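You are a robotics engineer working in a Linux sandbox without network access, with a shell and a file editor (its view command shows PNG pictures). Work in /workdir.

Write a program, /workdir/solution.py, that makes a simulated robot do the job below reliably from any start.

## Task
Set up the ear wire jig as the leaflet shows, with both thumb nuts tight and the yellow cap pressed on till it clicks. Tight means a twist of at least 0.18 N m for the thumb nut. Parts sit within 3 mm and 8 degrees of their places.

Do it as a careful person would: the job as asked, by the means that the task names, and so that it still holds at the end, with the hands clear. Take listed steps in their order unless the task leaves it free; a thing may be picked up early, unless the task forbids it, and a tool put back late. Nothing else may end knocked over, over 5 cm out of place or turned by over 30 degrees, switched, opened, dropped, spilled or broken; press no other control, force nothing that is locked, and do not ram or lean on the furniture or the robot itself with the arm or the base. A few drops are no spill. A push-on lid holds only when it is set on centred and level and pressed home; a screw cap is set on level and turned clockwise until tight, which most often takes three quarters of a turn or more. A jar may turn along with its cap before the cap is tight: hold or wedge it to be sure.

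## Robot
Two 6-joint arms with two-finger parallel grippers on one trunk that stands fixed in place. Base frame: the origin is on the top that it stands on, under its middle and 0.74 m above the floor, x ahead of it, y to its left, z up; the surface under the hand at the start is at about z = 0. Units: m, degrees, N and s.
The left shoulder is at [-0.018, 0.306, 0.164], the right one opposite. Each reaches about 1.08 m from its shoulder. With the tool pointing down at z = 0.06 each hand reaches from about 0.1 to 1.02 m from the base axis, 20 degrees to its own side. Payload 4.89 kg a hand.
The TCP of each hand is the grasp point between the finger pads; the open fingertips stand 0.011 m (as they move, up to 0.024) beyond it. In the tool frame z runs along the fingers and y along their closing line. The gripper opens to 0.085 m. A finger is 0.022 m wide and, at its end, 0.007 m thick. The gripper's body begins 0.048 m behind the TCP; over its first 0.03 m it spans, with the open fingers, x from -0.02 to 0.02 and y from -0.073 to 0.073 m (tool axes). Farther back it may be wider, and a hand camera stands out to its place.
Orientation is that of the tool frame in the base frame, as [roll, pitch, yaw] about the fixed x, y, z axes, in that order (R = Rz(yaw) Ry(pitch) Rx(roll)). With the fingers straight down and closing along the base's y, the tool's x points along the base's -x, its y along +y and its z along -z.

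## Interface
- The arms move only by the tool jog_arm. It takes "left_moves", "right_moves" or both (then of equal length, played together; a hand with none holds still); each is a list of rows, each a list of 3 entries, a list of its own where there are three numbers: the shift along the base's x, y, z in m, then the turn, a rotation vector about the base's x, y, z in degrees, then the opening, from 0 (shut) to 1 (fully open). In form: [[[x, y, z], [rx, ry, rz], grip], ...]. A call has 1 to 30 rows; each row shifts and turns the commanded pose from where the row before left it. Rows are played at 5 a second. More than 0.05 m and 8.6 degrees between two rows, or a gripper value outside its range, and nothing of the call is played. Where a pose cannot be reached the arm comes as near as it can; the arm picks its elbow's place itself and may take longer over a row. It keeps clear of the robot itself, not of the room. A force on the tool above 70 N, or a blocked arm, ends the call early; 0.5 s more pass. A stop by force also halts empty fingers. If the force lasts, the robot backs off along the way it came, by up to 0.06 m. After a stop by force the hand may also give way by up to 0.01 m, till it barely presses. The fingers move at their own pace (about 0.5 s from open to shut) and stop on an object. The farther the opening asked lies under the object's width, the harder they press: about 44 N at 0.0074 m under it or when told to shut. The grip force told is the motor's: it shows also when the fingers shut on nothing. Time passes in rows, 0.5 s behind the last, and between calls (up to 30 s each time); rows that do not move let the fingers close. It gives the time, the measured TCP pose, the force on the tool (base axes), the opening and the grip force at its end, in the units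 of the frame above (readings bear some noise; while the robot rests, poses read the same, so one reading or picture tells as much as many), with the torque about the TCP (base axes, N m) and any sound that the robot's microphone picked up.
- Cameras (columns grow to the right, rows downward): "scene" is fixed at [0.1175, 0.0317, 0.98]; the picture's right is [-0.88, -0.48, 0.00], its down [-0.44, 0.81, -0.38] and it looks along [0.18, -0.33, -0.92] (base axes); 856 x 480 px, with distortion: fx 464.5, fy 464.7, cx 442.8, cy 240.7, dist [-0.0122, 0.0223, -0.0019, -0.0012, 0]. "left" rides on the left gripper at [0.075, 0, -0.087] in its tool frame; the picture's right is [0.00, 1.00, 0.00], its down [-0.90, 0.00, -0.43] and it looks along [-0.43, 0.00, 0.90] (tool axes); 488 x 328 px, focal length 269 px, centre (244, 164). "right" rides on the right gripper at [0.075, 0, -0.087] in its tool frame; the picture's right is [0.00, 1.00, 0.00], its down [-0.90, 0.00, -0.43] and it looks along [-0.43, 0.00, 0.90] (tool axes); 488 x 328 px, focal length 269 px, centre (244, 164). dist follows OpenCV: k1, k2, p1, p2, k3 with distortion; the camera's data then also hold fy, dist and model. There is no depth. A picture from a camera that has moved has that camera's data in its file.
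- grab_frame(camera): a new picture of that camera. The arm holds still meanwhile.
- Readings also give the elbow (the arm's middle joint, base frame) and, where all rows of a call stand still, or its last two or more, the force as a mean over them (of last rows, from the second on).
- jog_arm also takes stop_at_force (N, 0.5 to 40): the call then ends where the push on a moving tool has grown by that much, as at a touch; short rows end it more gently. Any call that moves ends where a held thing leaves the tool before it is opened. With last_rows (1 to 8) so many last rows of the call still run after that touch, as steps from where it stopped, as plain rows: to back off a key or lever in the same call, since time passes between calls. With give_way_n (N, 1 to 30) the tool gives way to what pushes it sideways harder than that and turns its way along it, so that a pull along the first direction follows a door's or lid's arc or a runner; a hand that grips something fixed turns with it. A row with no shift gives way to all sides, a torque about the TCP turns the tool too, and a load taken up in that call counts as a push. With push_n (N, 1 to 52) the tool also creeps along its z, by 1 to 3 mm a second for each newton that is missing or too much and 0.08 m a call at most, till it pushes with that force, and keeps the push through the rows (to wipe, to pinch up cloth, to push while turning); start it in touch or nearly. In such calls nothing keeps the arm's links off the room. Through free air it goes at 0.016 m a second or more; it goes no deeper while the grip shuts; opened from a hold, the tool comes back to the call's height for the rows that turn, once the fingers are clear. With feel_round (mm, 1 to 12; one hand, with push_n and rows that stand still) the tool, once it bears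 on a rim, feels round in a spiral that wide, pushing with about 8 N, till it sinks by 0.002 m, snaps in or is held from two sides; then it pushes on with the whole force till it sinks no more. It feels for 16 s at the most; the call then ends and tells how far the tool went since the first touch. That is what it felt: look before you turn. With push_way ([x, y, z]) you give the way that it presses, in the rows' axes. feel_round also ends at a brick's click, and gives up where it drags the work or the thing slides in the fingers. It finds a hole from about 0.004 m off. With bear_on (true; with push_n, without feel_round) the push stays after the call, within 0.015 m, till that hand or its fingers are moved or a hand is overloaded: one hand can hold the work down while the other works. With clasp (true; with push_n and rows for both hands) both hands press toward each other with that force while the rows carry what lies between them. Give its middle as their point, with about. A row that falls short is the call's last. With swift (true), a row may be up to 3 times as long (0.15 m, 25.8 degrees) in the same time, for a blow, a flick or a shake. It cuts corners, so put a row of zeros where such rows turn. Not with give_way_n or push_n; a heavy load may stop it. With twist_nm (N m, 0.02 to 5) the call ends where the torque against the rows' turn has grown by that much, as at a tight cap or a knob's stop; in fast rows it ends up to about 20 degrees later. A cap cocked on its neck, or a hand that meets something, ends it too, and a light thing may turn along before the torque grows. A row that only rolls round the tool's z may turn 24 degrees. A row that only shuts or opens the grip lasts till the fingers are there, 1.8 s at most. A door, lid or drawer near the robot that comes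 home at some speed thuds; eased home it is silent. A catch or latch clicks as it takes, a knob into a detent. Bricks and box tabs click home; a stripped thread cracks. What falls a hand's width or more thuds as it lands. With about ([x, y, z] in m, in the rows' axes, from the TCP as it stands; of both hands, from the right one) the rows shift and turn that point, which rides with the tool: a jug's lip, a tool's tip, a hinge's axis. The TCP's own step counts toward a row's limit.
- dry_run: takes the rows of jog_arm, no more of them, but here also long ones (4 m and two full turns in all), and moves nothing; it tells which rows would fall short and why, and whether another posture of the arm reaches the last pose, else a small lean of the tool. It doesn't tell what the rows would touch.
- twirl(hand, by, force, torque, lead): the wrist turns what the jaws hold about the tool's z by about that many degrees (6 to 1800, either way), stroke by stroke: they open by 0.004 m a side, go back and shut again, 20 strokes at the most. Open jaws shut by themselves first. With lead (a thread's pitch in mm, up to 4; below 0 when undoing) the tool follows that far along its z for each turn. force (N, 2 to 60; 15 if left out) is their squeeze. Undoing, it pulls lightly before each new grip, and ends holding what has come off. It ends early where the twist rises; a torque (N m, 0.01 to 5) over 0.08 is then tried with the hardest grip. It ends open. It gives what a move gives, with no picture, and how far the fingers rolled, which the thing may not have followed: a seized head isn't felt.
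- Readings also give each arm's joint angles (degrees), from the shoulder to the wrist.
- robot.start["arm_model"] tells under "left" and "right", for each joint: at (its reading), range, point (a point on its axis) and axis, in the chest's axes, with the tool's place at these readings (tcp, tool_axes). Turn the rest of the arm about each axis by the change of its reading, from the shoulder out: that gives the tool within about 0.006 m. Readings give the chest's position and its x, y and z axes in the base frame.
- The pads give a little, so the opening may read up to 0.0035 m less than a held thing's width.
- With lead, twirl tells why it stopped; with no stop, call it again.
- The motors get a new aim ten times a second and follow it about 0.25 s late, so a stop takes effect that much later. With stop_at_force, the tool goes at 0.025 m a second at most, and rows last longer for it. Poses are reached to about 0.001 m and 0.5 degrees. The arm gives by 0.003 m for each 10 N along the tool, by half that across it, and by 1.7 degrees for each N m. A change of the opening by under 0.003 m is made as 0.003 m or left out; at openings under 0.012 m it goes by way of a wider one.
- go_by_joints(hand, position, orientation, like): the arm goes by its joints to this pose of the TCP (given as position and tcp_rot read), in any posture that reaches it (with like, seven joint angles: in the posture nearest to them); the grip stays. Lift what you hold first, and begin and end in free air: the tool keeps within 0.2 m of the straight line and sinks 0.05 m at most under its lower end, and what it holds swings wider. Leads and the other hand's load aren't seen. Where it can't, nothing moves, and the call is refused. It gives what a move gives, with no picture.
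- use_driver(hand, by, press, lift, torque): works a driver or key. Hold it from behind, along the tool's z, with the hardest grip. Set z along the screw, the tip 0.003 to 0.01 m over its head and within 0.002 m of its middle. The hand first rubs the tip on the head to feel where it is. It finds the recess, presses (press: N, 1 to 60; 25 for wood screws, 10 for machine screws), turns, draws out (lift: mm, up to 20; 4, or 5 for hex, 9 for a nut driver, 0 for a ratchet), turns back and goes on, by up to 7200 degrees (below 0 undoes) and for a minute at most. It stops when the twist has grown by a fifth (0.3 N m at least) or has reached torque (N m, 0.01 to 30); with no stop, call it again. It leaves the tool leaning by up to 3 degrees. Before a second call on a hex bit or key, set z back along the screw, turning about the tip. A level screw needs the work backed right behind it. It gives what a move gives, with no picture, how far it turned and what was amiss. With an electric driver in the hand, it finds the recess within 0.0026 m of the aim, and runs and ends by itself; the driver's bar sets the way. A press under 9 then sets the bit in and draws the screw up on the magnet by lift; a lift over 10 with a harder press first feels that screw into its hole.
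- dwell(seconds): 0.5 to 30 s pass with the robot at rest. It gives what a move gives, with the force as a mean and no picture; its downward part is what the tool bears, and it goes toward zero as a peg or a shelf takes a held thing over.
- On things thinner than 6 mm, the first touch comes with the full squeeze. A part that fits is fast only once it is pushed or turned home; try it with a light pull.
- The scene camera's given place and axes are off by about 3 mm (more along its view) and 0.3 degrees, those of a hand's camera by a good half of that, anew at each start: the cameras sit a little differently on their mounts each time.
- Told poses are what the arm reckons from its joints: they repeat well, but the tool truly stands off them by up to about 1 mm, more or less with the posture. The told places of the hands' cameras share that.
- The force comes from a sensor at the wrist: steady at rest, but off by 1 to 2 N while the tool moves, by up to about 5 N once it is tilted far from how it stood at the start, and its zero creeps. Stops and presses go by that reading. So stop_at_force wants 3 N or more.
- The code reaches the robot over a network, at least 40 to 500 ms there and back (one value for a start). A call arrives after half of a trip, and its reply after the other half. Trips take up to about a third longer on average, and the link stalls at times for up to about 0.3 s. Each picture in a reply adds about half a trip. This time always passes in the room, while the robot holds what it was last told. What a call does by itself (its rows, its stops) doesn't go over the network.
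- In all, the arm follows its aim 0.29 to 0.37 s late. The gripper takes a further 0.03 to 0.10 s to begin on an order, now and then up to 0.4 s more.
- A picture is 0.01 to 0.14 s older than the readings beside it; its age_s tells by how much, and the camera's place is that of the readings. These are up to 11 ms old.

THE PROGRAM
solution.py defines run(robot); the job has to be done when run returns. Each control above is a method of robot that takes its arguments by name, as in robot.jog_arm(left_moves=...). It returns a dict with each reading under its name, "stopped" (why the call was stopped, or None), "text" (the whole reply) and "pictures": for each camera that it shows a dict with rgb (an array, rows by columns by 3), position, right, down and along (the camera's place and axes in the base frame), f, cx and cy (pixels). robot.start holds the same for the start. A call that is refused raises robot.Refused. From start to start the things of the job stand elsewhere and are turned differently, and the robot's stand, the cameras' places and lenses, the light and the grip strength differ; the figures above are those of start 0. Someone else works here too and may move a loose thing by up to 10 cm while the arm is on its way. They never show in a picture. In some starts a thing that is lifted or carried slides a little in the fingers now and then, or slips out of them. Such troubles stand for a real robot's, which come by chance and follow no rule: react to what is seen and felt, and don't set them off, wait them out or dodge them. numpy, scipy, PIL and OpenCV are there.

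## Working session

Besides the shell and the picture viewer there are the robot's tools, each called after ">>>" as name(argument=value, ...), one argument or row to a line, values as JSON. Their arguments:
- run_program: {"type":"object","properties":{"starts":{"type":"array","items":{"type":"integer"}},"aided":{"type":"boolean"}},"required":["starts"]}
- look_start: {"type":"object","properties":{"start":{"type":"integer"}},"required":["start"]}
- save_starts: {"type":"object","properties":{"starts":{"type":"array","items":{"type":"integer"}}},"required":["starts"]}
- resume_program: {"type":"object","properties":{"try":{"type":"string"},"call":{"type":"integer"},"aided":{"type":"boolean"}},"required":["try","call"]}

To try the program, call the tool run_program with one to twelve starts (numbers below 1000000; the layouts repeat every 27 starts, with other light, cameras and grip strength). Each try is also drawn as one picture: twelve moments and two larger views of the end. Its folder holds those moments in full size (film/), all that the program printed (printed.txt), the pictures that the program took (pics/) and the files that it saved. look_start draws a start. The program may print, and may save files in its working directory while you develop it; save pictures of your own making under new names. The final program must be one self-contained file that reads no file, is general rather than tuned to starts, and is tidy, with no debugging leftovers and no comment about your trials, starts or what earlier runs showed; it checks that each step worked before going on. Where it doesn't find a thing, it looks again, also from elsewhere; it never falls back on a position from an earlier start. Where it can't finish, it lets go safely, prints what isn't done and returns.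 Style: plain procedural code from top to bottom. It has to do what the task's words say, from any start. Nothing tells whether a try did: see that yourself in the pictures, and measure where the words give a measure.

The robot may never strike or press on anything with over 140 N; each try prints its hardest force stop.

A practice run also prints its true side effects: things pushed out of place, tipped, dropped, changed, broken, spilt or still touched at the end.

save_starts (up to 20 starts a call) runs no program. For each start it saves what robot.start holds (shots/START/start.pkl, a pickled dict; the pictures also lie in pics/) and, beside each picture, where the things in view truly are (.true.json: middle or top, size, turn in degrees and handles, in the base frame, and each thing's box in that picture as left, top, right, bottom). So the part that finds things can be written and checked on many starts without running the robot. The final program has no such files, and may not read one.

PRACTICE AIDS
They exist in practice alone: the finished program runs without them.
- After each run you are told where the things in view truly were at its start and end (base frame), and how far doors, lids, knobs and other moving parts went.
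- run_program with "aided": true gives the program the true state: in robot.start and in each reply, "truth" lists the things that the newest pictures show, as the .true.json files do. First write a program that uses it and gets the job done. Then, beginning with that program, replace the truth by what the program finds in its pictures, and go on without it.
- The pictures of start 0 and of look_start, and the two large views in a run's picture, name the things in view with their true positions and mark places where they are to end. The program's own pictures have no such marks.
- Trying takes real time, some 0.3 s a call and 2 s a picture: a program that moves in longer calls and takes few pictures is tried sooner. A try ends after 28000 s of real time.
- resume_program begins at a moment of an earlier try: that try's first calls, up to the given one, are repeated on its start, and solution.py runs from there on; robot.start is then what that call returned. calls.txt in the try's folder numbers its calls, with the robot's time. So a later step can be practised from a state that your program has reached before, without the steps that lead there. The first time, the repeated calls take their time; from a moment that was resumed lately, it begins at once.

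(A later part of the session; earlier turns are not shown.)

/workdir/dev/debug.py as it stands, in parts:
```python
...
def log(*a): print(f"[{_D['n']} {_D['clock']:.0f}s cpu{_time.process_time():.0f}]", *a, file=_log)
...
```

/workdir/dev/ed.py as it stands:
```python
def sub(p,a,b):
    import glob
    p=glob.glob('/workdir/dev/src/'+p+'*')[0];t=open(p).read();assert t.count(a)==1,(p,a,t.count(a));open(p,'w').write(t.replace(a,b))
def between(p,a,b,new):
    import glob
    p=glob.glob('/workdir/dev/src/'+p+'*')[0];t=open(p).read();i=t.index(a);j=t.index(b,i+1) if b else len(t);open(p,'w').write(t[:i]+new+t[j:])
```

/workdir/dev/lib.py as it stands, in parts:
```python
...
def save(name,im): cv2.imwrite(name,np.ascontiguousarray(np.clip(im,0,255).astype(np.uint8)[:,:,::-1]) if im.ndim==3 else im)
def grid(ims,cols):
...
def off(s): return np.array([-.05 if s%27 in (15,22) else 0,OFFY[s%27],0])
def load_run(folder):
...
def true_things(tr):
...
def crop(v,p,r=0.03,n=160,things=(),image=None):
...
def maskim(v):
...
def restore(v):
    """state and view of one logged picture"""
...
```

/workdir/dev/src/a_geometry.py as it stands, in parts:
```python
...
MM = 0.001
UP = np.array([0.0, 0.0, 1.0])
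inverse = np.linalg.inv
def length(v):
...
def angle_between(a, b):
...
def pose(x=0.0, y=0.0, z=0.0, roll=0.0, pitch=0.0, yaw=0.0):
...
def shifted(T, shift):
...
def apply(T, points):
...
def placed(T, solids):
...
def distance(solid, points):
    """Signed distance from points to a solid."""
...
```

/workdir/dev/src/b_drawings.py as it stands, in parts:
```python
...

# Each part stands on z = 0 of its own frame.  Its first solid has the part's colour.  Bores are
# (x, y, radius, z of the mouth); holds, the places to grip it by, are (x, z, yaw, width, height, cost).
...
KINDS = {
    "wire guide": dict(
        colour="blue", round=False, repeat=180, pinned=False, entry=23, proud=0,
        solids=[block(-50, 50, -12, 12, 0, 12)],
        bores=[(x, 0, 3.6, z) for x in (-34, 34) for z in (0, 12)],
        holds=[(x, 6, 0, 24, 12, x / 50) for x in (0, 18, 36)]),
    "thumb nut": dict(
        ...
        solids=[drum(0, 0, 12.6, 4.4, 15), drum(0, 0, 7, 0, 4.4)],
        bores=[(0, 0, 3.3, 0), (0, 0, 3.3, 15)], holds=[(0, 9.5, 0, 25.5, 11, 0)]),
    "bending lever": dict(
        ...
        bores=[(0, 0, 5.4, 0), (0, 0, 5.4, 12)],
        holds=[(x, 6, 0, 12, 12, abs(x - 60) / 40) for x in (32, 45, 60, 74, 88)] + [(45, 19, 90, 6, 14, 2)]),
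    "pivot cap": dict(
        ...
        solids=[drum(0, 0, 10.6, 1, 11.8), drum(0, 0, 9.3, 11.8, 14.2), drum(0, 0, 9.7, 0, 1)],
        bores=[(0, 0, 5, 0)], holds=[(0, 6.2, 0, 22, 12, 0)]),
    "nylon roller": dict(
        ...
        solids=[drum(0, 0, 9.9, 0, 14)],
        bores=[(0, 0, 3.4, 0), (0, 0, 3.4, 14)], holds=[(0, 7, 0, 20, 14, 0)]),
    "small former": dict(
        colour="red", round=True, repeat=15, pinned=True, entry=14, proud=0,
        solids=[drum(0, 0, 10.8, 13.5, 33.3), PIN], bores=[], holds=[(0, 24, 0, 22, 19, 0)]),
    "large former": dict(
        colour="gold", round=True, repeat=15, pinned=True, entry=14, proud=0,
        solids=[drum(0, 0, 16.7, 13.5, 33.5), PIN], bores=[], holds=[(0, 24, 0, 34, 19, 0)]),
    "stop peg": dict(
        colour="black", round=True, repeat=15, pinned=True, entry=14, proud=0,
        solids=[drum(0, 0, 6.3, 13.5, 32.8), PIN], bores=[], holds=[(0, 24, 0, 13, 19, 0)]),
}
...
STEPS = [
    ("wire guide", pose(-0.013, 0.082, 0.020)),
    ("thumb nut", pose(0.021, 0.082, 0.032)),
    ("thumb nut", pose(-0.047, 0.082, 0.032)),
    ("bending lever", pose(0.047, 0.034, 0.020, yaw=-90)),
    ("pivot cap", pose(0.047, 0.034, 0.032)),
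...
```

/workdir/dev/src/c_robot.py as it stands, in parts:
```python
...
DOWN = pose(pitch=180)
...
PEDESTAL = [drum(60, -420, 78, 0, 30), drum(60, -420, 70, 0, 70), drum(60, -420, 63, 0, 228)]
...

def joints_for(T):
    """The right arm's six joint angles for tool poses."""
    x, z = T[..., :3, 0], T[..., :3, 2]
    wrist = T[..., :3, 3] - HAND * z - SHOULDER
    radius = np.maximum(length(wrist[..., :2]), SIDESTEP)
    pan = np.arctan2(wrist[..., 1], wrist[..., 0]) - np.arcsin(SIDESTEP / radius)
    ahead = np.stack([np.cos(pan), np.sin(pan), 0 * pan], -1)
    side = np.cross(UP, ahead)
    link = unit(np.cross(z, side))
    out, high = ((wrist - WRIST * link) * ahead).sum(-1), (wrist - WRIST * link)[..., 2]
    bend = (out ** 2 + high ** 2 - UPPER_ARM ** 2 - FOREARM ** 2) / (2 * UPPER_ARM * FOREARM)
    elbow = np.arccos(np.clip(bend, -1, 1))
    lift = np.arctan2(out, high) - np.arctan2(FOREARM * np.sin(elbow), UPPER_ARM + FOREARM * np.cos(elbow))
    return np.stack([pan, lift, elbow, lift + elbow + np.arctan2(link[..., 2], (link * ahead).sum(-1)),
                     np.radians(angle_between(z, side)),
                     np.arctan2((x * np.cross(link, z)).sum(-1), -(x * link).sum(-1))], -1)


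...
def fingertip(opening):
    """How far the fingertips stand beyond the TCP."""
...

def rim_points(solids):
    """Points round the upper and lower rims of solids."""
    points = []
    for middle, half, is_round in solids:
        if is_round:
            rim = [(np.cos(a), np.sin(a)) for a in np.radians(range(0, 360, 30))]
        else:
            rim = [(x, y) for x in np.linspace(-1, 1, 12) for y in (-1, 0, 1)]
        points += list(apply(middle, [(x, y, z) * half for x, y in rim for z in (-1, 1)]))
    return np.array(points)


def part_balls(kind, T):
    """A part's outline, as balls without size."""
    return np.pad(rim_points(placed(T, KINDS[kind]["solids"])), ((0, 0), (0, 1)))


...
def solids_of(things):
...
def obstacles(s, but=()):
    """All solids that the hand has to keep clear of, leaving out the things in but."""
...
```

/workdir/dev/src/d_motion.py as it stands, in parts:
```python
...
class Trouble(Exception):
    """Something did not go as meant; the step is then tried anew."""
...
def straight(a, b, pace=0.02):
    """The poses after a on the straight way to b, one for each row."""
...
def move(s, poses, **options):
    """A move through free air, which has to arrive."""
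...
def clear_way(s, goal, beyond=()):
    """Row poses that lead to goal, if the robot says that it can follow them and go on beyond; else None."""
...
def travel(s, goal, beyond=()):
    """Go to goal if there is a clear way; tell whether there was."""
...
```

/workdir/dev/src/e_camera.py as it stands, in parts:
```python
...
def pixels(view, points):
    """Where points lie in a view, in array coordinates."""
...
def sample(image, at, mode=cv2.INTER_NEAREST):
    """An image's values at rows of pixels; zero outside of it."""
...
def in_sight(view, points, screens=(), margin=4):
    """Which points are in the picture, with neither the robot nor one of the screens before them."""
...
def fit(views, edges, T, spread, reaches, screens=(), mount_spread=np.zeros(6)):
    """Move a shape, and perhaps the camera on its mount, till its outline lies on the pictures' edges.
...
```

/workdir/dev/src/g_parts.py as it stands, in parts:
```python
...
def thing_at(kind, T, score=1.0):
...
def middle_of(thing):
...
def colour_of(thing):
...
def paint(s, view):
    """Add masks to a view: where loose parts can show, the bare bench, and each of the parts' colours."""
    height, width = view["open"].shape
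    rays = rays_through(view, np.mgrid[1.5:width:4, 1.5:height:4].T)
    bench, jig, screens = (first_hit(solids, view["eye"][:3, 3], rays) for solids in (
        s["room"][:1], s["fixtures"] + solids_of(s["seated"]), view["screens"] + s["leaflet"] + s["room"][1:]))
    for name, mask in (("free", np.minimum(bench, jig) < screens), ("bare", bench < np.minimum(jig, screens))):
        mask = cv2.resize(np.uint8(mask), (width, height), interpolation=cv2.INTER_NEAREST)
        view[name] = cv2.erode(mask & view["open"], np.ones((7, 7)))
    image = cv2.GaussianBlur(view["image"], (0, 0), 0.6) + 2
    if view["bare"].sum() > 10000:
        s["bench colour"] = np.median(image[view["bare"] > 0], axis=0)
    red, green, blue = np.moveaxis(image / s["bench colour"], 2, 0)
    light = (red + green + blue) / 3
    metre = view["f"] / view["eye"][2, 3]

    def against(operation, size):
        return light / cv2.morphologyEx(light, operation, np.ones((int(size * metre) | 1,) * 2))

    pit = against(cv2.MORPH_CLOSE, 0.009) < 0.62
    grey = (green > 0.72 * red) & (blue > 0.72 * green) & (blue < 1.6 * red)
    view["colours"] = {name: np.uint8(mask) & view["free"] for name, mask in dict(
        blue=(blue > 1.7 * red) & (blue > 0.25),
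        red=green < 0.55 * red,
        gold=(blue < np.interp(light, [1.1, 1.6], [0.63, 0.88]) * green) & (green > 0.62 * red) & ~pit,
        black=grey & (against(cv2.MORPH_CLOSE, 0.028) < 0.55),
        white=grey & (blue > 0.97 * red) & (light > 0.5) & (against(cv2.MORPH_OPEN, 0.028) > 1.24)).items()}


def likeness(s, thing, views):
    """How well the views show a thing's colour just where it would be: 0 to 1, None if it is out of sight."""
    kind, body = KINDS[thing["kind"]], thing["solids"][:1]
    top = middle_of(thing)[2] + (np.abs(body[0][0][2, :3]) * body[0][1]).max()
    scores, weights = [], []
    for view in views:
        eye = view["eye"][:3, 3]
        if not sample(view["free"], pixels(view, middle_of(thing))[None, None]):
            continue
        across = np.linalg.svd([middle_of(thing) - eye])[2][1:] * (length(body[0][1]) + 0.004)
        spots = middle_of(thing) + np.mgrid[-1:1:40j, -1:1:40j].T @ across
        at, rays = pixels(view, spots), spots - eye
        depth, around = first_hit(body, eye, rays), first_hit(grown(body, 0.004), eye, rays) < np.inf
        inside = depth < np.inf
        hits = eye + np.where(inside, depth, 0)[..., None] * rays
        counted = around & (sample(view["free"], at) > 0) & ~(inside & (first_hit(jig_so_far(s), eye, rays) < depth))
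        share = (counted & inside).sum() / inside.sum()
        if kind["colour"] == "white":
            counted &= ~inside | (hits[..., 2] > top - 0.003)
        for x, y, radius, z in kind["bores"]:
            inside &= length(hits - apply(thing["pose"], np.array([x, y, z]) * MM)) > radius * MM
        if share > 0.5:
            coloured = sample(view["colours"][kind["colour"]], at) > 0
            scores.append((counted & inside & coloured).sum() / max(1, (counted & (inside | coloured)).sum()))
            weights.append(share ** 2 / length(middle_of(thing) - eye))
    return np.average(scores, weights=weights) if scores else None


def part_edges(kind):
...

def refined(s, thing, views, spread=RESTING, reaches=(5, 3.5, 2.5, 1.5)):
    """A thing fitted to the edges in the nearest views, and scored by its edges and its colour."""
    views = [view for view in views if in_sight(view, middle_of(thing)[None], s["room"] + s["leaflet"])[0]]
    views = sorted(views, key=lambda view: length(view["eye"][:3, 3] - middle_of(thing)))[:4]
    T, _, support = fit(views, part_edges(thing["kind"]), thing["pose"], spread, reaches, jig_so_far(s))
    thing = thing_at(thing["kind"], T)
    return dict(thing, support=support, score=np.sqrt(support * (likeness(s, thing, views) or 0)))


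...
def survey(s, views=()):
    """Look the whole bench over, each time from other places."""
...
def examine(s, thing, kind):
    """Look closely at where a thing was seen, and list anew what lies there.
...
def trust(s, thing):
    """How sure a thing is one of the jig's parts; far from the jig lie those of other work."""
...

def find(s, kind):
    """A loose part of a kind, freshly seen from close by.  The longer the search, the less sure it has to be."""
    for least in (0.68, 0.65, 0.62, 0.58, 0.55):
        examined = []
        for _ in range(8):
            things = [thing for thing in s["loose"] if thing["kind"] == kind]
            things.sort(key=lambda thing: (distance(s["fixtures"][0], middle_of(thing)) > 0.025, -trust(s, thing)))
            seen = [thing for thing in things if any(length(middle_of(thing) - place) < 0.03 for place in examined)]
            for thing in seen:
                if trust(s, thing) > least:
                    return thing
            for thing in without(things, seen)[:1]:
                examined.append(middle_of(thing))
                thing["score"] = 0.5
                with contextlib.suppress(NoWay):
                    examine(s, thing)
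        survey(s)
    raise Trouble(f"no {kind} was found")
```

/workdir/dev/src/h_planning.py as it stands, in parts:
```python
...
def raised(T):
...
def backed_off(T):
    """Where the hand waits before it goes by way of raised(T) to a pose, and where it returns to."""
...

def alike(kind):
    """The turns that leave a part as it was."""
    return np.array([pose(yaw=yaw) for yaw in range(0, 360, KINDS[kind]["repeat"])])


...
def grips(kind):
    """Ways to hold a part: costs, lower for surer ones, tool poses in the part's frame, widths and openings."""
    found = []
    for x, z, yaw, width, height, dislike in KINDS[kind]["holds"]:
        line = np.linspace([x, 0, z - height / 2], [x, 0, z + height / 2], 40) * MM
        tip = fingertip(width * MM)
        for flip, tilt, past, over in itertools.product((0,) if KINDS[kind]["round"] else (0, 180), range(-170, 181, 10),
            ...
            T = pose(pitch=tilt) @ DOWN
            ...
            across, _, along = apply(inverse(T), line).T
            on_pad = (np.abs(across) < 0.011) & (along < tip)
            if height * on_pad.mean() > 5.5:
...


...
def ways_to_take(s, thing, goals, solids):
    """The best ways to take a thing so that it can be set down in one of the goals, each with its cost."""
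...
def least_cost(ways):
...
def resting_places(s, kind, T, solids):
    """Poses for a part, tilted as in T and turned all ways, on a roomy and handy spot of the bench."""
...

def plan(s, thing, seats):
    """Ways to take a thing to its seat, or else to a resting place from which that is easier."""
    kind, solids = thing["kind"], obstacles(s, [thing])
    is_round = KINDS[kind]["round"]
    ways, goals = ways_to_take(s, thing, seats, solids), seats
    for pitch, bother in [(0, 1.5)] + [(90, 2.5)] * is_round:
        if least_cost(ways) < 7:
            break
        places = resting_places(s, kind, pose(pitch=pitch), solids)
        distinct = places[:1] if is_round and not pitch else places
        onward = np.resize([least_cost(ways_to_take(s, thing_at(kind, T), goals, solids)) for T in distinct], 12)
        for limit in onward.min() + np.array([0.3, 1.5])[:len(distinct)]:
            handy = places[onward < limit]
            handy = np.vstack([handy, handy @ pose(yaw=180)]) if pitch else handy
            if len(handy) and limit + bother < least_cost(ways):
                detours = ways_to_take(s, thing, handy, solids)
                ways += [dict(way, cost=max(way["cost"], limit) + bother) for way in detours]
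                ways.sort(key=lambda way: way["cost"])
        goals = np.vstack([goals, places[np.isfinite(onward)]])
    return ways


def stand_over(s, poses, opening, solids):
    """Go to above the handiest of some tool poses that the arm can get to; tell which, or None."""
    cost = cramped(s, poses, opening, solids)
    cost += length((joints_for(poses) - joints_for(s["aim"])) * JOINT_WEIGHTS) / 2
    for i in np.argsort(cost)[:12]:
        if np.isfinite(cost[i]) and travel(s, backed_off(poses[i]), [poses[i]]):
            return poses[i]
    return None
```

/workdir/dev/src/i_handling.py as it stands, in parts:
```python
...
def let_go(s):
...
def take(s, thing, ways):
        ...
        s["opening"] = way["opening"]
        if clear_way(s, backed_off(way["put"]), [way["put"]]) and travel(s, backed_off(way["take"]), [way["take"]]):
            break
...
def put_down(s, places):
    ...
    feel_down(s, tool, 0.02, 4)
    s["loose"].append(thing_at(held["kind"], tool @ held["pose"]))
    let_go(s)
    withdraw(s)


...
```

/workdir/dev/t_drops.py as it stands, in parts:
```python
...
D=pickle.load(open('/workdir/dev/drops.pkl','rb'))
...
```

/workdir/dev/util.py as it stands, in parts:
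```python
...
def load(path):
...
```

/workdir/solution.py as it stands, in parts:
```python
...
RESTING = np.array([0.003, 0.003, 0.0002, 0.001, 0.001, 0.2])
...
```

View /tmp/a.png

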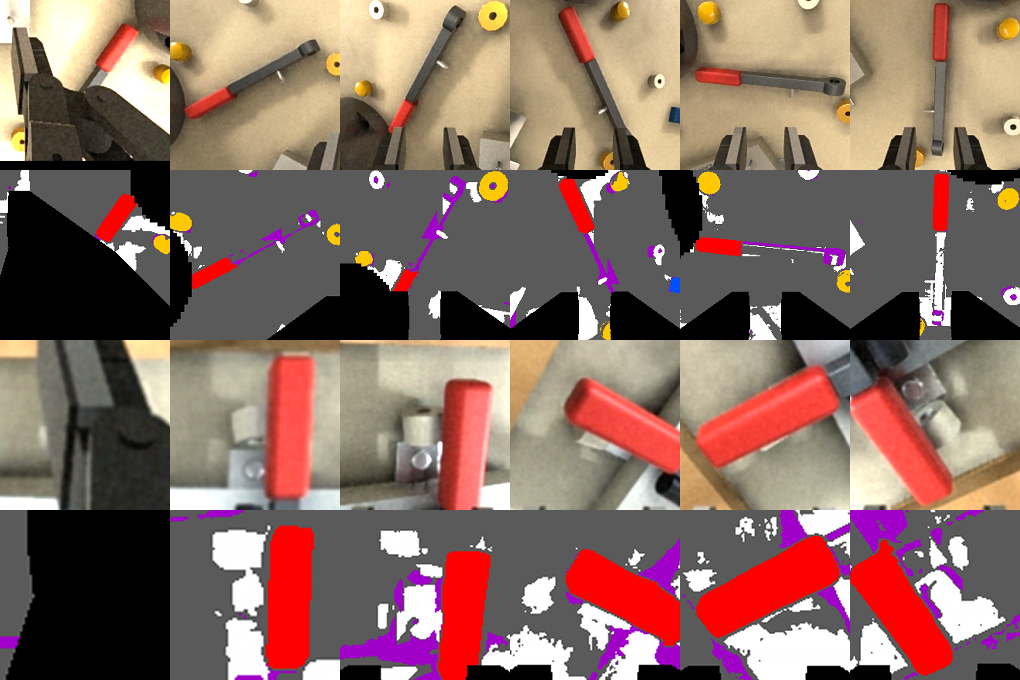

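```bash
cd /workdir && cat > /tmp/e.py <<'E'
exec(open('/workdir/dev/ed.py').read())
sub('g_','''    return dict(thing, support=support, score=np.sqrt(support * (likeness(s, thing, views) or 0)))
''','''    rim = rim_points(thing["solids"][:1] if KINDS[thing["kind"]]["pinned"] else thing["solids"])
    if min(distance(solid, rim).min() for solid in PEDESTAL + s["room"] + s["fixtures"][:2]) < -0.004:
        support = 0
    return dict(thing, score=np.sqrt(support * (likeness(s, thing, views) or 0)))
''')
sub('g_','and scored by its edges and its colour."""','and scored by its edges and colour, if it can be there."""')
between('c_','def rim_points(','def part_balls(','''def rim_points(solids):
    """Points round the upper and lower rims of solids."""
    return np.vstack([apply(middle, RIMS[is_round] * half) for middle, half, is_round in solids])


''')
sub('c_','''

def joints_for(''','''RIMS = (np.array(list(itertools.product(np.linspace(-1, 1, 12), (-1, 0, 1), (-1, 1)))),
        np.array([(np.cos(a), np.sin(a), z) for a in np.radians(range(0, 360, 30)) for z in (-1, 1)]))


def joints_for(''')
E
python /tmp/e.py; cat >> dev/mkdrops.py <<'E'
for run,kind,c,tilt in ((124,'nylon roller',(0.312,-0.284,0.027),0),(124,'stop peg',(0.278,-0.245,0.037),0),(124,'pivot cap',(0.298,-0.239,0.028),0),(124,'small former',(0.291,-0.415,0.011),90),(129,'small former',(0.372,-0.387,0.031),90),(129,'thumb nut',(0.311,-0.465,0.028),0),(129,'pivot cap',(0.302,-0.514,0.030),90)):
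    f=f'/workdir/runs/020_start{run}';L={v['n']:v for v in load_run(f)}
    m=[re.search(r'DROP (\S+) (\[.*?\]) (\[.*\])',l) for l in open(f+'/log.txt') if 'DROP '+kind.replace(' ','_') in l][-1]
    D.append(dict(run=run,kind=kind,true=dict(centre=c,tilt=tilt),views=[L[n] for n in eval(m[2])]))
pickle.dump(D,open('/workdir/dev/drops.pkl','wb'))
E
python dev/mkdrops.py >/dev/null; export OMP_NUM_THREADS=1; time python dev/t_drops.py 22 28 35 42 43 44 45 46 47 48
```

```text
22 cap tilt 0: | bending lever 0.66 9.6mm 0 | bending lever 0.66 9.6mm 0 8s
28 nut tilt 0: | | 16s
35 lever tilt 90: |  0.62 9.0mm 0 ex |  0.79 1.3mm 90 31s
42 roller tilt 0: | | 8s
43 peg tilt 0: |  0.85 15.7mm 0 ex |  0.84 0.8mm 0 2s
44 cap tilt 0: |  0.76 0.9mm 0 ex |  0.76 2.0mm 0 10s
45 small tilt 90: | | 7s
46 small tilt 90: | nylon roller 0.52 11.0mm 90 | 9s
47 nut tilt 0: |  0.82 1.0mm 0 ex |  0.78 1.1mm 0 13s
48 cap tilt 90: |  0.69 0.6mm 90 ex |  0.63 1.7mm 90 19s
4 good of 10
real	1m7.958s
user	2m2.909s
sys	0m0.157s
```

View /tmp/a.png

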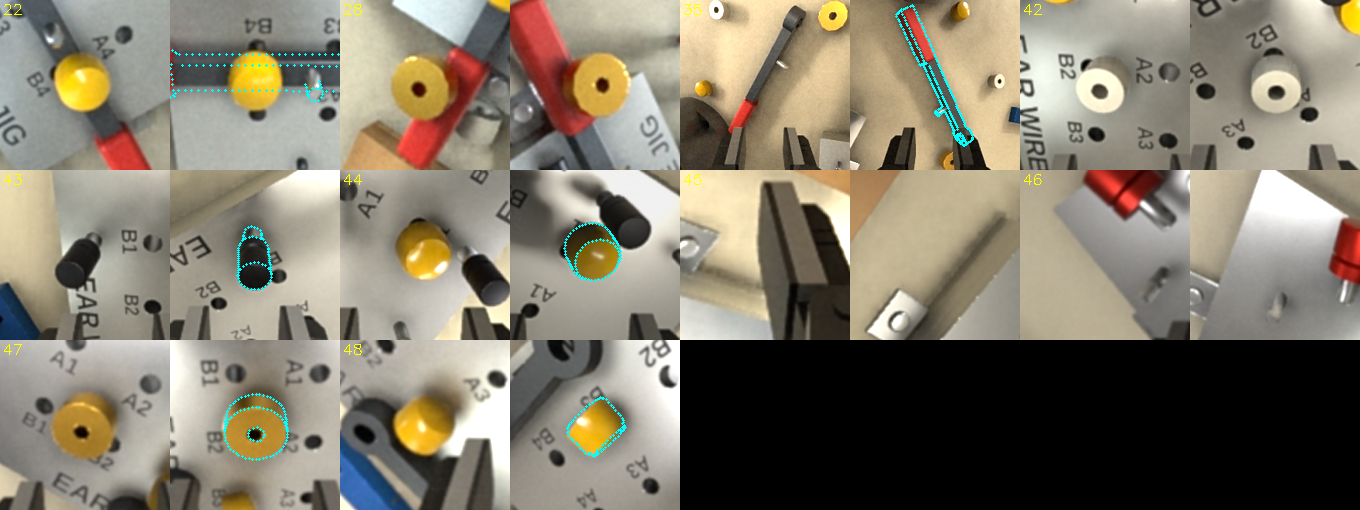

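```bash
cd /workdir && cat > /tmp/a.py <<'E'
exec(open('/workdir/dev/lib.py').read())
D=pickle.load(open('/workdir/dev/drops.pkl','rb'))
ims=[]
for i in (22,28,42):
    d=D[i];V=[restore(v) for v in d['views']];s=V[0][0];views=[w for _,w in V];c=np.array(d['true']['centre'])
    for v in views: paint(s,v)
    r=.04
    ims+=[crop(v,c,r,110) for v in views]+[crop(v,c,r,110,image=maskim(v)) for v in views]
    if i==42:
        t=thing_at(d['kind'],pose(*c[:2],.02))
        for v in views:
            P=np.array([c+[.006,0,.007],c+[-.006,0,.007],c+[.02,.017,-.007],c+[-.02,-.017,-.007]])
            print(sample(v['image'],pixels(v,P)[None])[0].round().astype(int).tolist(),np.median(v['image'][v['bare']>0],axis=0).round(), round(fit([v],part_edges(d['kind']),t['pose'],RESTING,(3,2,1.5))[2],2))
save('/tmp/a.png',grid(ims,12))
E
python /tmp/a.py
```

```text
[[63, 61, 55], [64, 61, 55], [59, 55, 45], [244, 247, 241]] [133. 121.  97.] 0.0
[[162, 156, 136], [172, 164, 143], [79, 76, 69], [101, 98, 89]] [188. 175. 144.] 0.95
[[178, 170, 148], [181, 172, 151], [107, 104, 97], [144, 147, 138]] [161. 150. 121.] 0.88
[[132, 127, 108], [149, 142, 123], [115, 112, 101], [79, 75, 68]] [134. 123.  98.] 0.96
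[[166, 160, 139], [164, 157, 137], [153, 149, 139], [246, 250, 244]] [166. 154. 127.] 0.95
[[117, 111, 97], [158, 151, 132], [103, 100, 93], [84, 83, 79]] [142. 131. 105.] 0.86
```

View /tmp/a.png

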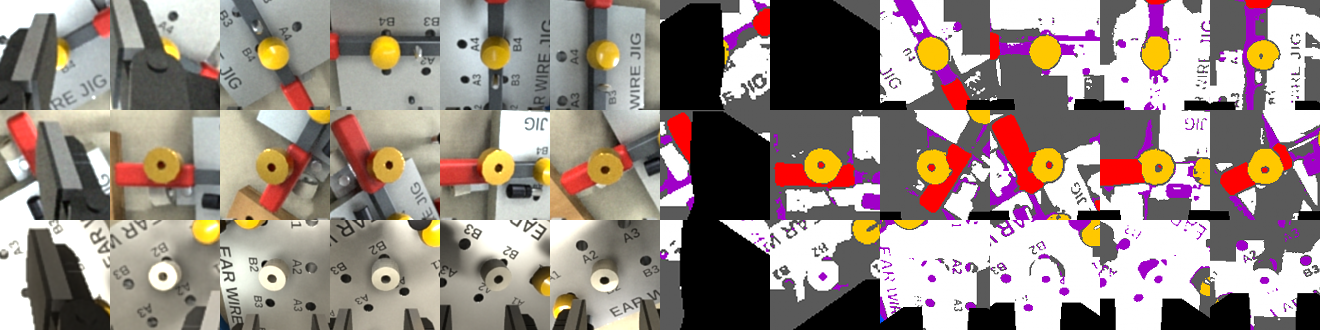

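```bash
cd /workdir && cat > /tmp/a.py <<'E'
exec(open('/workdir/dev/lib.py').read())
from multiprocessing import Pool
def one(f):
    L=load_run(f);R=[];P=[];Li=[]
    for v in L[20::2]:
        seated=[t for t in v['things']['seated'] if t['kind']=='nylon roller']
        if not seated: continue
        s,w=restore(v);
        pts=apply(seated[0]['pose'],[(.0065*np.cos(a),.0065*np.sin(a),.014) for a in range(6)])
        if not in_sight(w,pts).all() or length(w['eye'][:3,3]-pts[0])>.3: continue
        try: paint(s,w)
        except KeyError: continue
        im=(cv2.GaussianBlur(w['image'],(0,0),.6)+2)/s['bench colour']
        c=np.median(sample(im,pixels(w,pts)[None])[0],axis=0);R.append(c[2]/c[0]);Li.append(c.mean())
        q=apply(s['jig'],np.mgrid[-.06:.06:.01,-.1:.06:.01,.02:1].reshape(3,-1).T);q=q[in_sight(w,q,solids_of(s['seated']))]
        if len(q)>30:
            c=sample(im,pixels(w,q)[None])[0];c=c[c.mean(1)>.55]
            if len(c)>10: P.append(np.percentile(c[:,2]/c[:,0],[15,50]))
    if len(R)>2: return f'{f[-3:]} roller {np.percentile(R,[5,50,95]).round(2)} light {np.percentile(Li,[5,50]).round(2)} plate {np.median(P,0).round(2)}'
for r in Pool(2).map(one,sorted(glob.glob('/workdir/runs/01[67]_*'))):
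    if r: print(r)
E
python /tmp/a.py
```

```text
100 roller [1.06 1.1  1.14] light [0.92 1.45] plate [1.15 1.21]
101 roller [1.07 1.12 1.14] light [1.1  1.56] plate [1.11 1.14]
104 roller [1.08 1.11 1.13] light [1.06 1.25] plate [1.2  1.27]
107 roller [1.08 1.1  1.13] light [1.15 1.43] plate [1.15 1.19]
t81 roller [1.06 1.12 1.15] light [1.19 1.33] plate [1.14 1.17]
t82 roller [1.1  1.12 1.14] light [1.18 1.57] plate [1.15 1.21]
t85 roller [1.09 1.11 1.15] light [1.23 1.4 ] plate [1.16 1.23]
t93 roller [1.07 1.12 1.14] light [1.02 1.35] plate [1.15 1.2 ]
t94 roller [1.06 1.1  1.11] light [0.99 1.32] plate [1.15 1.21]
t96 roller [1.04 1.1  1.12] light [1.09 1.35] plate [1.14 1.19]
113 roller [1.08 1.11 1.14] light [1.14 1.41] plate [1.16 1.19]
114 roller [1.09 1.12 1.14] light [0.96 1.34] plate [1.18 1.22]
115 roller [1.09 1.12 1.15] light [1.17 1.47] plate [1.11 1.16]
116 roller [1.04 1.06 1.11] light [0.79 1.17] plate [1.14 1.18]
117 roller [1.08 1.11 1.13] light [1.17 1.3 ] plate [1.16 1.18]
118 roller [1.07 1.09 1.11] light [0.99 1.17] plate [1.16 1.2 ]
119 roller [1.03 1.09 1.11] light [0.97 1.3 ] plate [1.15 1.2 ]
```

```bash
cd /workdir && cat > /tmp/e.py <<'E'
exec(open('/workdir/dev/ed.py').read())
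sub('g_','''    view["colours"] = {name''','''    white = grey & (blue > 0.97 * red) & (light > 0.5)
    # The plate is often as white as the roller, which then shows only as an island bounded by edges.
    even = cv2.morphologyEx(np.log(light), cv2.MORPH_GRADIENT, np.ones((2, 2))) < 0.07
    _, labels, stats, _ = cv2.connectedComponentsWithStats(cv2.erode(np.uint8(even & white), np.ones((2, 2)), anchor=(0, 0)), connectivity=4)
    island = cv2.dilate(np.uint8(stats[:, 2:4].max(1) < 0.03 * metre)[labels], np.ones((5, 5))) > 0
    view["colours"] = {name''')
sub('g_','''white=grey & (blue > 0.97 * red) & (light > 0.5) & (against(cv2.MORPH_OPEN, 0.028) > 1.24))''','''white=white & (against(cv2.MORPH_OPEN, 0.028) > 1.24) & (island | view["bare"]))''')
E
python /tmp/e.py; cat > /tmp/a.py <<'E'
exec(open('/workdir/dev/lib.py').read())
D=pickle.load(open('/workdir/dev/drops.pkl','rb'))
ims=[]
for i in (42,25):
    d=D[i];V=[restore(v) for v in d['views']];s=V[0][0];views=[w for _,w in V];c=np.array(d['true']['centre'])
    for v in views: paint(s,v)
    r=.04
    ims+=[crop(v,c,r,110) for v in views]+[crop(v,c,r,110,image=maskim(v)) for v in views]
for fs in (('016_start100','016_start101','017_start116'),('017_start115','017_start118','017_start119')):
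    A=[];B=[]
    for f in fs:
        for v in load_run('/workdir/runs/'+f)[-2:]:
            s,w=restore(v);s['bench colour']=np.array([160,150,120]);paint(s,w);c=apply(s['jig'],[.047,-.011,.04]);A.append(crop(w,c,r,110));B.append(crop(w,c,r,110,image=maskim(w)))
    ims+=A+B
save('/tmp/a.png',grid(ims,12))
E
python /tmp/a.py
```

```text
(no output)
```

View /tmp/a.png

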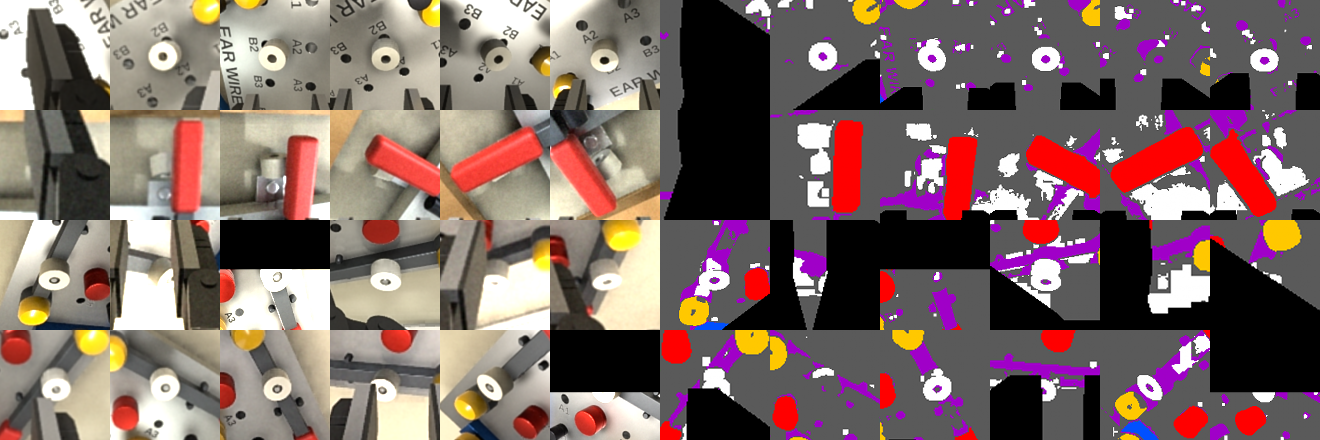

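```bash
cd /workdir && cat > /tmp/e.py <<'E'
exec(open('/workdir/dev/ed.py').read())
between('g_','    white = grey & (blue','def likeness(','''    pale = grey & (blue > 0.97 * red) & (light > 0.5)
    view["bright"] = np.uint8(pale & (against(cv2.MORPH_OPEN, 0.028) > 1.24))
    # The plate is often as bright as the roller, which then shows only as an island bounded by edges.
    even = np.uint8(pale & (cv2.morphologyEx(np.log(light), cv2.MORPH_GRADIENT, np.ones((2, 2))) < 0.07))
    even = cv2.erode(even, np.ones((2, 2)), anchor=(0, 0))
    _, labels, stats, _ = cv2.connectedComponentsWithStats(even, connectivity=4)
    island = cv2.dilate(np.uint8(stats[:, 2:4].max(1) < 0.03 * metre)[labels], np.ones((5, 5)))
    view["colours"] = {name: np.uint8(mask) & view["free"] for name, mask in dict(
        blue=(blue > 1.7 * red) & (blue > 0.25),
        red=green < 0.55 * red,
        gold=(blue < np.interp(light, [1.1, 1.6], [0.63, 0.88]) * green) & (green > 0.62 * red) & ~pit,
        black=grey & (against(cv2.MORPH_CLOSE, 0.028) < 0.55),
        white=view["bright"] & (island | view["bare"])).items()}


''')
between('g_','            coloured = sample(view["colours"]','            weights.append','''            masks = [view["colours"][kind["colour"]]] + [view["bright"]] * (kind["colour"] == "white")
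            scores.append(max((counted & inside & shown).sum() / max(1, (counted & (inside | shown)).sum())
                              for shown in (sample(mask, at) > 0 for mask in masks)))
''')
sub('g_','''def refined(''','''def groove_contrast(view, T):
    """How clearly a view shows the grey groove across a wire guide's top; None if the top is not in sight."""
    spots = apply(T, np.mgrid[-6:6.1:0.5, -7:7.1, 12:13].T[0] * MM)
    if angle_between(view["eye"][:3, 3] - T[:3, 3], T[:3, 2]) > 72 or not in_sight(view, spots[:, 12]).all():
        return None
    red, _, blue = sample(view["image"], pixels(view, spots), cv2.INTER_LINEAR).mean(0).T + 2
    greyness = red / blue
    return greyness[6:-6].max() - max(greyness[0], greyness[-1])


def groove_up(T, views):
    """A wire guide's pose, turned over if the views show that its groove is on the other face."""
    poses = T, T @ pose(z=0.012, roll=180)
    contrasts = [[groove_contrast(view, each) for view in views] for each in poses]
    return poses[np.argmax([sum(each - 0.05 for each in row if each is not None) for row in contrasts])]


def refined(''')
sub('g_','''    thing = thing_at(thing["kind"], T)
    rim =''','''    thing = thing_at(thing["kind"], groove_up(T, views) if thing["kind"] == "wire guide" else T)
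    rim =''')
between('g_','def find(',None,'''def among(thing, places):
    return any(length((middle_of(thing) - place)[:2]) < 0.03 for place in places)


def find(s, kind):
    """A loose part of a kind, freshly seen from close by.  The longer the search, the less sure it has to be."""
    ever = []
    for least in (0.66, 0.63, 0.6, 0.57, 0.54):
        lately = []
        for looks_left in range(8, -1, -1):
            things = [thing for thing in s["loose"] if thing["kind"] == kind]
            things.sort(key=lambda thing: (distance(s["fixtures"][0], middle_of(thing)) > 0.025, -trust(s, thing)))
            for thing in things:
                if among(thing, lately) and trust(s, thing) > least:
                    return thing
            hunches = [thing for thing in s["loose"] + s["hunches"] if colour_of(thing) == KINDS[kind]["colour"]
                       and 0.2 < trust(s, thing) < 0.75 and not among(thing, ever)]
            leads = [thing for thing in things if not among(thing, lately)]
            leads += sorted(hunches, key=lambda thing: -trust(s, thing))
            if not leads or not looks_left:
                break
            lately.append(middle_of(leads[0]))
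            ever.append(middle_of(leads[0]))
            leads[0]["score"] = min(leads[0]["score"], 0.5)
            with contextlib.suppress(NoWay):
                examine(s, leads[0], kind)
        survey(s)
    raise Trouble(f"no {kind} was found")


''')
# grips
between('b_','# Each part stands','PIN =','''# Each part stands on z = 0 of its own frame and looks the same after a turn by repeat degrees.  Its
# first solid has its colour.  Bores are (x, y, radius, z of the mouth).  Holds, the places to grip it
# by, are (x, z, roll, yaw, width, height, cost).  It meets its seat entry mm before it is home, and
# stands proud by so many mm until it is fastened.
''')
sub('b_','holds=[(x, 6, 0, 24, 12, x / 50) for x in (0, 18, 36)]','holds=[(x, 6, 0, 0, 24, 12, x / 50) for x in (0, 18, 36)] + [(x, 6, 90, 0, 12, 24, 1) for x in (0, 22)]')
sub('b_','holds=[(x, 6, 0, 12, 12, abs(x - 60) / 40) for x in (32, 45, 60, 74, 88)] + [(45, 19, 90, 6, 14, 2)]','''holds=[(x, 6, 0, 0, 12, 12, abs(x - 60) / 40) for x in (32, 45, 60, 74, 88)]
        + [(45, 19, 0, 90, 6, 14, 2), (62, 6, 90, 0, 12, 12, 1), (88, 6, 90, 0, 12, 12, 1)]''')
for a in ('9.5, 0, 25.5','6.2, 0, 22','7, 0, 20','24, 0, 22','24, 0, 34','24, 0, 13'): sub('b_','holds=[(0, '+a,'holds=[(0, '+a.replace(', 0,',', 0, 0,'))
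between('h_','    for x, z, yaw, width','            on_pad =','''    for x, z, roll, yaw, width, height, dislike in KINDS[kind]["holds"]:
        middle = pose(x * MM, 0, z * MM, roll=roll, yaw=yaw)
        line = apply(middle, np.linspace(-UP, UP, 40) * height / 2 * MM)
        tip = fingertip(width * MM)
        for flip, upend, tilt, past, over in itertools.product(
                (0,) if KINDS[kind]["round"] else (0, 180), (0, 180), range(-80, 91, 10),
                (4.5, 8, 11, 15, 19), (-1.5, 1.8, 3, 5.5)):
            # The fingertip reaches so far past the hold's middle, and stays so far over its lower edge.
            T = pose(pitch=tilt) @ DOWN
            end = (past - 11 * abs(T[0, 0])) * (1 if tilt < 0 else -1), 0, over + 11 * abs(T[2, 0]) - height / 2
            T = middle @ pose(pitch=upend, yaw=flip) @ shifted(T, np.array(end) * MM - tip * T[:3, 2])
            across, _, along = apply(inverse(T), line).T
''')
between('h_','def plan(','def stand_over(','''def plan(s, thing, seats):
    """Ways to take a thing to its seat, or else to a resting place from which that is easier."""
    kind, solids = thing["kind"], obstacles(s, [thing])
    ways, goals = ways_to_take(s, thing, seats, solids), seats
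    for pitch, bother in ((0, 1.5), (90, 2.5 if KINDS[kind]["round"] else 8)):
        if least_cost(ways) < 7:
            break
        if pitch and kind == "bending lever":
            # A lever that lies on its side is set down aslant, and tips onto its foot.
            aslant = np.vstack([resting_places(s, kind, pose(roll=roll), solids) for roll in (-45, 45)])
            return ways or ways_to_take(s, thing, shifted(aslant, 0.003 * UP), solids)
        places = resting_places(s, kind, pose(pitch=pitch), solids)
        distinct = places[:1] if KINDS[kind]["round"] and not pitch else places
        onward = np.resize([least_cost(ways_to_take(s, thing_at(kind, T), goals, solids)) for T in distinct], 12)
        for limit in onward.min() + np.array([0.3, 1.5])[:len(distinct)]:
            handy = places[onward < limit]
            handy = np.vstack([handy, handy @ pose(yaw=180)]) if pitch else handy
            if len(handy) and limit + bother < least_cost(ways):
                detours = ways_to_take(s, thing, handy, solids)
                ways += [dict(way, cost=max(way["cost"], limit) + bother) for way in detours]
                ways.sort(key=lambda way: way["cost"])
        goals = np.vstack([goals, places[np.isfinite(onward)]])
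    return ways


''')
sub('h_','travel(s, backed_off(poses[i]), [poses[i]])','travel(s, *way_down(poses[i]))')
sub('h_','''def alike(''','''def way_down(T):
    """The pose to travel to before going down to T, and the poses beyond it."""
    return backed_off(T), [raised(T), shifted(T, 0.012 * UP), T]


def alike(''')
sub('i_','clear_way(s, backed_off(way["put"]), [way["put"]]) and travel(s, backed_off(way["take"]), [way["take"]])','clear_way(s, *way_down(way["put"])) and travel(s, *way_down(way["take"]))')
sub('i_','''    s["loose"].append(thing_at(held["kind"], tool @ held["pose"]))
    let_go(s)
''','''    s["loose"].append(thing_at(held["kind"], tool @ held["pose"]))
    let_go(s)
    move(s, straight(s["aim"], s["aim"] @ pose(z=-0.015), 0.004))
''')
E
python /tmp/e.py; cat > /tmp/a.py <<'E'
exec(open('/workdir/dev/lib.py').read())
from multiprocessing import Pool
def one(f):
    R=[];B=[]
    for v in load_run(f)[8:60]:
        s,w=restore(v)
        for t in s['loose']+s['seated']:
            if t['kind']=='wire guide' and length(w['eye'][:3,3]-middle_of(t))<.3 and not s['held']:
                c=groove_contrast(w,t['pose']); b=groove_contrast(w,t['pose']@pose(x=.012))
                if c is not None: R.append(c)
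                if b is not None and len(s['seated'])<2: B.append(b)
    return f'{f[-3:]} {np.percentile(R,[0,20,50]).round(2)} plain {np.percentile(B,[50,100]).round(2)};'
print(*Pool(2).map(one,sorted(glob.glob('/workdir/runs/01[67]_*'))))
E
python /tmp/a.py; python dev/t_drops.py 8 10 20 31 34 42; grep -h 'dry ' runs/0{16,17,20}*/log.txt | sed -E 's/.*\(row [0-9]+: ([^;]*);.*/\1/' | cut -c1-80 | sort | uniq -c | sort -rn | head -5
```

```text
100 [-0.17  0.24  0.35] plain [0.   0.02]; 101 [0.13 0.33 0.34] plain [0. 0.]; 103 [0.22 0.31 0.35] plain [0.   0.01]; 104 [-0.07  0.28  0.31] plain [0.   0.01]; 107 [-0.07  0.21  0.3 ] plain [-0.    0.01]; t81 [0.2  0.33 0.36] plain [0.   0.01]; t82 [0.13 0.32 0.37] plain [-0.  0.]; t85 [-0.    0.29  0.34] plain [0.   0.01]; t93 [0.09 0.29 0.34] plain [0.   0.01]; t94 [0.3  0.31 0.36] plain [0. 0.]; t96 [-0.71  0.3   0.32] plain [-0.  0.]; 103 [-0.58  0.24  0.33] plain [-0.  0.]; 110 [0.21 0.28 0.33] plain [0.   0.01]; 111 [-0.58  0.31  0.4 ] plain [0. 0.]; 113 [-0.64  0.13  0.34] plain [0.   0.01]; 114 [-0.7   0.32  0.39] plain [0.01 0.02]; 115 [-0.14  0.32  0.36] plain [0.   0.01]; 116 [0.21 0.21 0.27] plain [-0.    0.01]; 117 [-0.75  0.28  0.37] plain [-0.  0.]; 118 [0.14 0.34 0.41] plain [0.   0.01]; 119 [-0.48  0.3   0.37] plain [0.   0.15];
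8 guide tilt 0: |  0.91 0.1mm 0 ex |  0.90 0.3mm 0 6s
10 guide tilt 180: |  0.91 0.7mm 180 ex |  0.92 0.5mm 180 5s
20 guide tilt 12: |  0.76 16.5mm 180 ex |  0.90 0.5mm 12 19s
31 guide tilt 180: |  0.80 0.6mm 180 ex |  0.80 0.4mm 180 5s
34 guide tilt 180: |  0.86 0.2mm 180 ex |  0.87 0.4mm 180 4s
42 roller tilt 0: |  0.93 0.5mm 0 ex |  0.89 0.6mm 0 4s
6 good of 6
      3 the arm would meet the robot's body
      1 [935 1828s cpu436]   dry 13 m and 3.0 degrees; no clear posture reaches the last
      1 [394 995s cpu142]   dry 003 m and 0.0 degrees; no clear posture reaches the last
      1 [279 548s cpu100]   dry 14 m and 2.0 degrees; no clear posture reaches the last 
      1 [216 402s cpu104]   dry  m and 2.0 degrees; no clear posture reaches the last po
```

```bash
cd /workdir && cat > dev/ends.py <<'E'
# last true place of every part against its seat (aided runs)
exec(open('/workdir/dev/lib.py').read())
for f in sorted(glob.glob('/workdir/runs/'+sys.argv[1]+'_*')):
    L=pickle.load(open(f+'/views.pkl','rb'));n=int(f.split('start')[1]);J=pose(*(np.array([.3303,-.280,0])+off(n)));out=[]
    for kind,seat in STEPS:
        r=rim_points(placed(J@seat,KINDS[kind]['solids']));c=(r.min(0)+r.max(0))/2;d=None
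        for v in L[::-1][:8]:
            tr=[t for t in true_things(v['truth']) if t['name']==kind and length(t['centre']-c)<.02]
            if tr: d=f"{length(tr[0]['centre']-c)*1000:.1f}"+(f"/{tr[0]['tilt']}" if tr[0]['tilt'] else '')+(f"y{tr[0]['yaw']:.0f}" if 'lever' in kind else '');break
        out.append(d or '-')
    print(n,*out)
E
python dev/ends.py 016; python dev/ends.py 017
```

```text
100 0.3 0.6 0.6 1.3y-90 0.9 1.6 0.5 0.4 0.7 0.7 0.7
101 0.3 0.6 0.6 0.3y-90 0.9 0.7 0.5 0.4 0.9 0.9 1.4
103 0.3 0.6 0.6 - - - - - - - -
104 0.3 0.6 0.6 0.7y-90 0.9 0.7 0.5 0.4 0.7 0.7 0.7
107 0.3 0.6 0.6 0.7y-90 0.9 0.7 0.5 0.4 1.2 0.7 0.7
81 0.3 0.6 0.6 0.3y-90 0.9 0.3 0.5 0.4 0.7 1.4 1.4
82 0.3 0.6 0.6 0.3y-90 0.9 0.7 0.8 0.4 1.4 0.7 0.7
85 0.3 0.6 0.6 0.3y-90 0.9 0.3 0.5 0.4 0.9 0.9 0.7
93 0.3 0.6 0.6 0.3y-90 0.9 0.3 0.5 1.1 0.7 0.7 0.9
94 0.3 0.6 0.6 0.3y-90 0.9 0.7 0.5 0.4 1.2 0.7 0.9
96 0.3 0.6 0.6 0.3y-89 0.9 0.3 0.5 0.7 0.7 0.7 0.7
103 0.3 0.6 0.6 0.3y-90 0.9 - - - - - -
110 0.7 0.6 0.6 0.7y-90 - - - - - - -
111 1.0 0.6 0.6 - 14.6/17 - - - - - -
113 1.0 0.6 0.6 1.2y-90 0.9 0.7 0.5 0.7 0.7 0.7 0.9
114 0.3 0.6 0.6 0.3y-91 0.9 0.3 0.5 0.4 1.2 0.9 0.7
115 0.3 0.6 0.6 0.7y-90 0.9 0.3 0.5 0.4 0.7 0.9 0.7
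116 0.3 0.6 0.6 1.0y-90 0.9 1.2 0.5 0.4 0.7 0.7 0.7
117 1.0 0.6 0.6 1.2y-90 0.9 0.3 1.1 0.4 1.2 0.7 0.9
118 0.3 0.6 0.6 1.2y-90 0.9 0.7 0.5 0.4 0.7 0.7 0.7
119 0.3 0.6 0.6 1.2y-89 0.9 0.3 0.5 0.7 0.7 0.7 0.9
```

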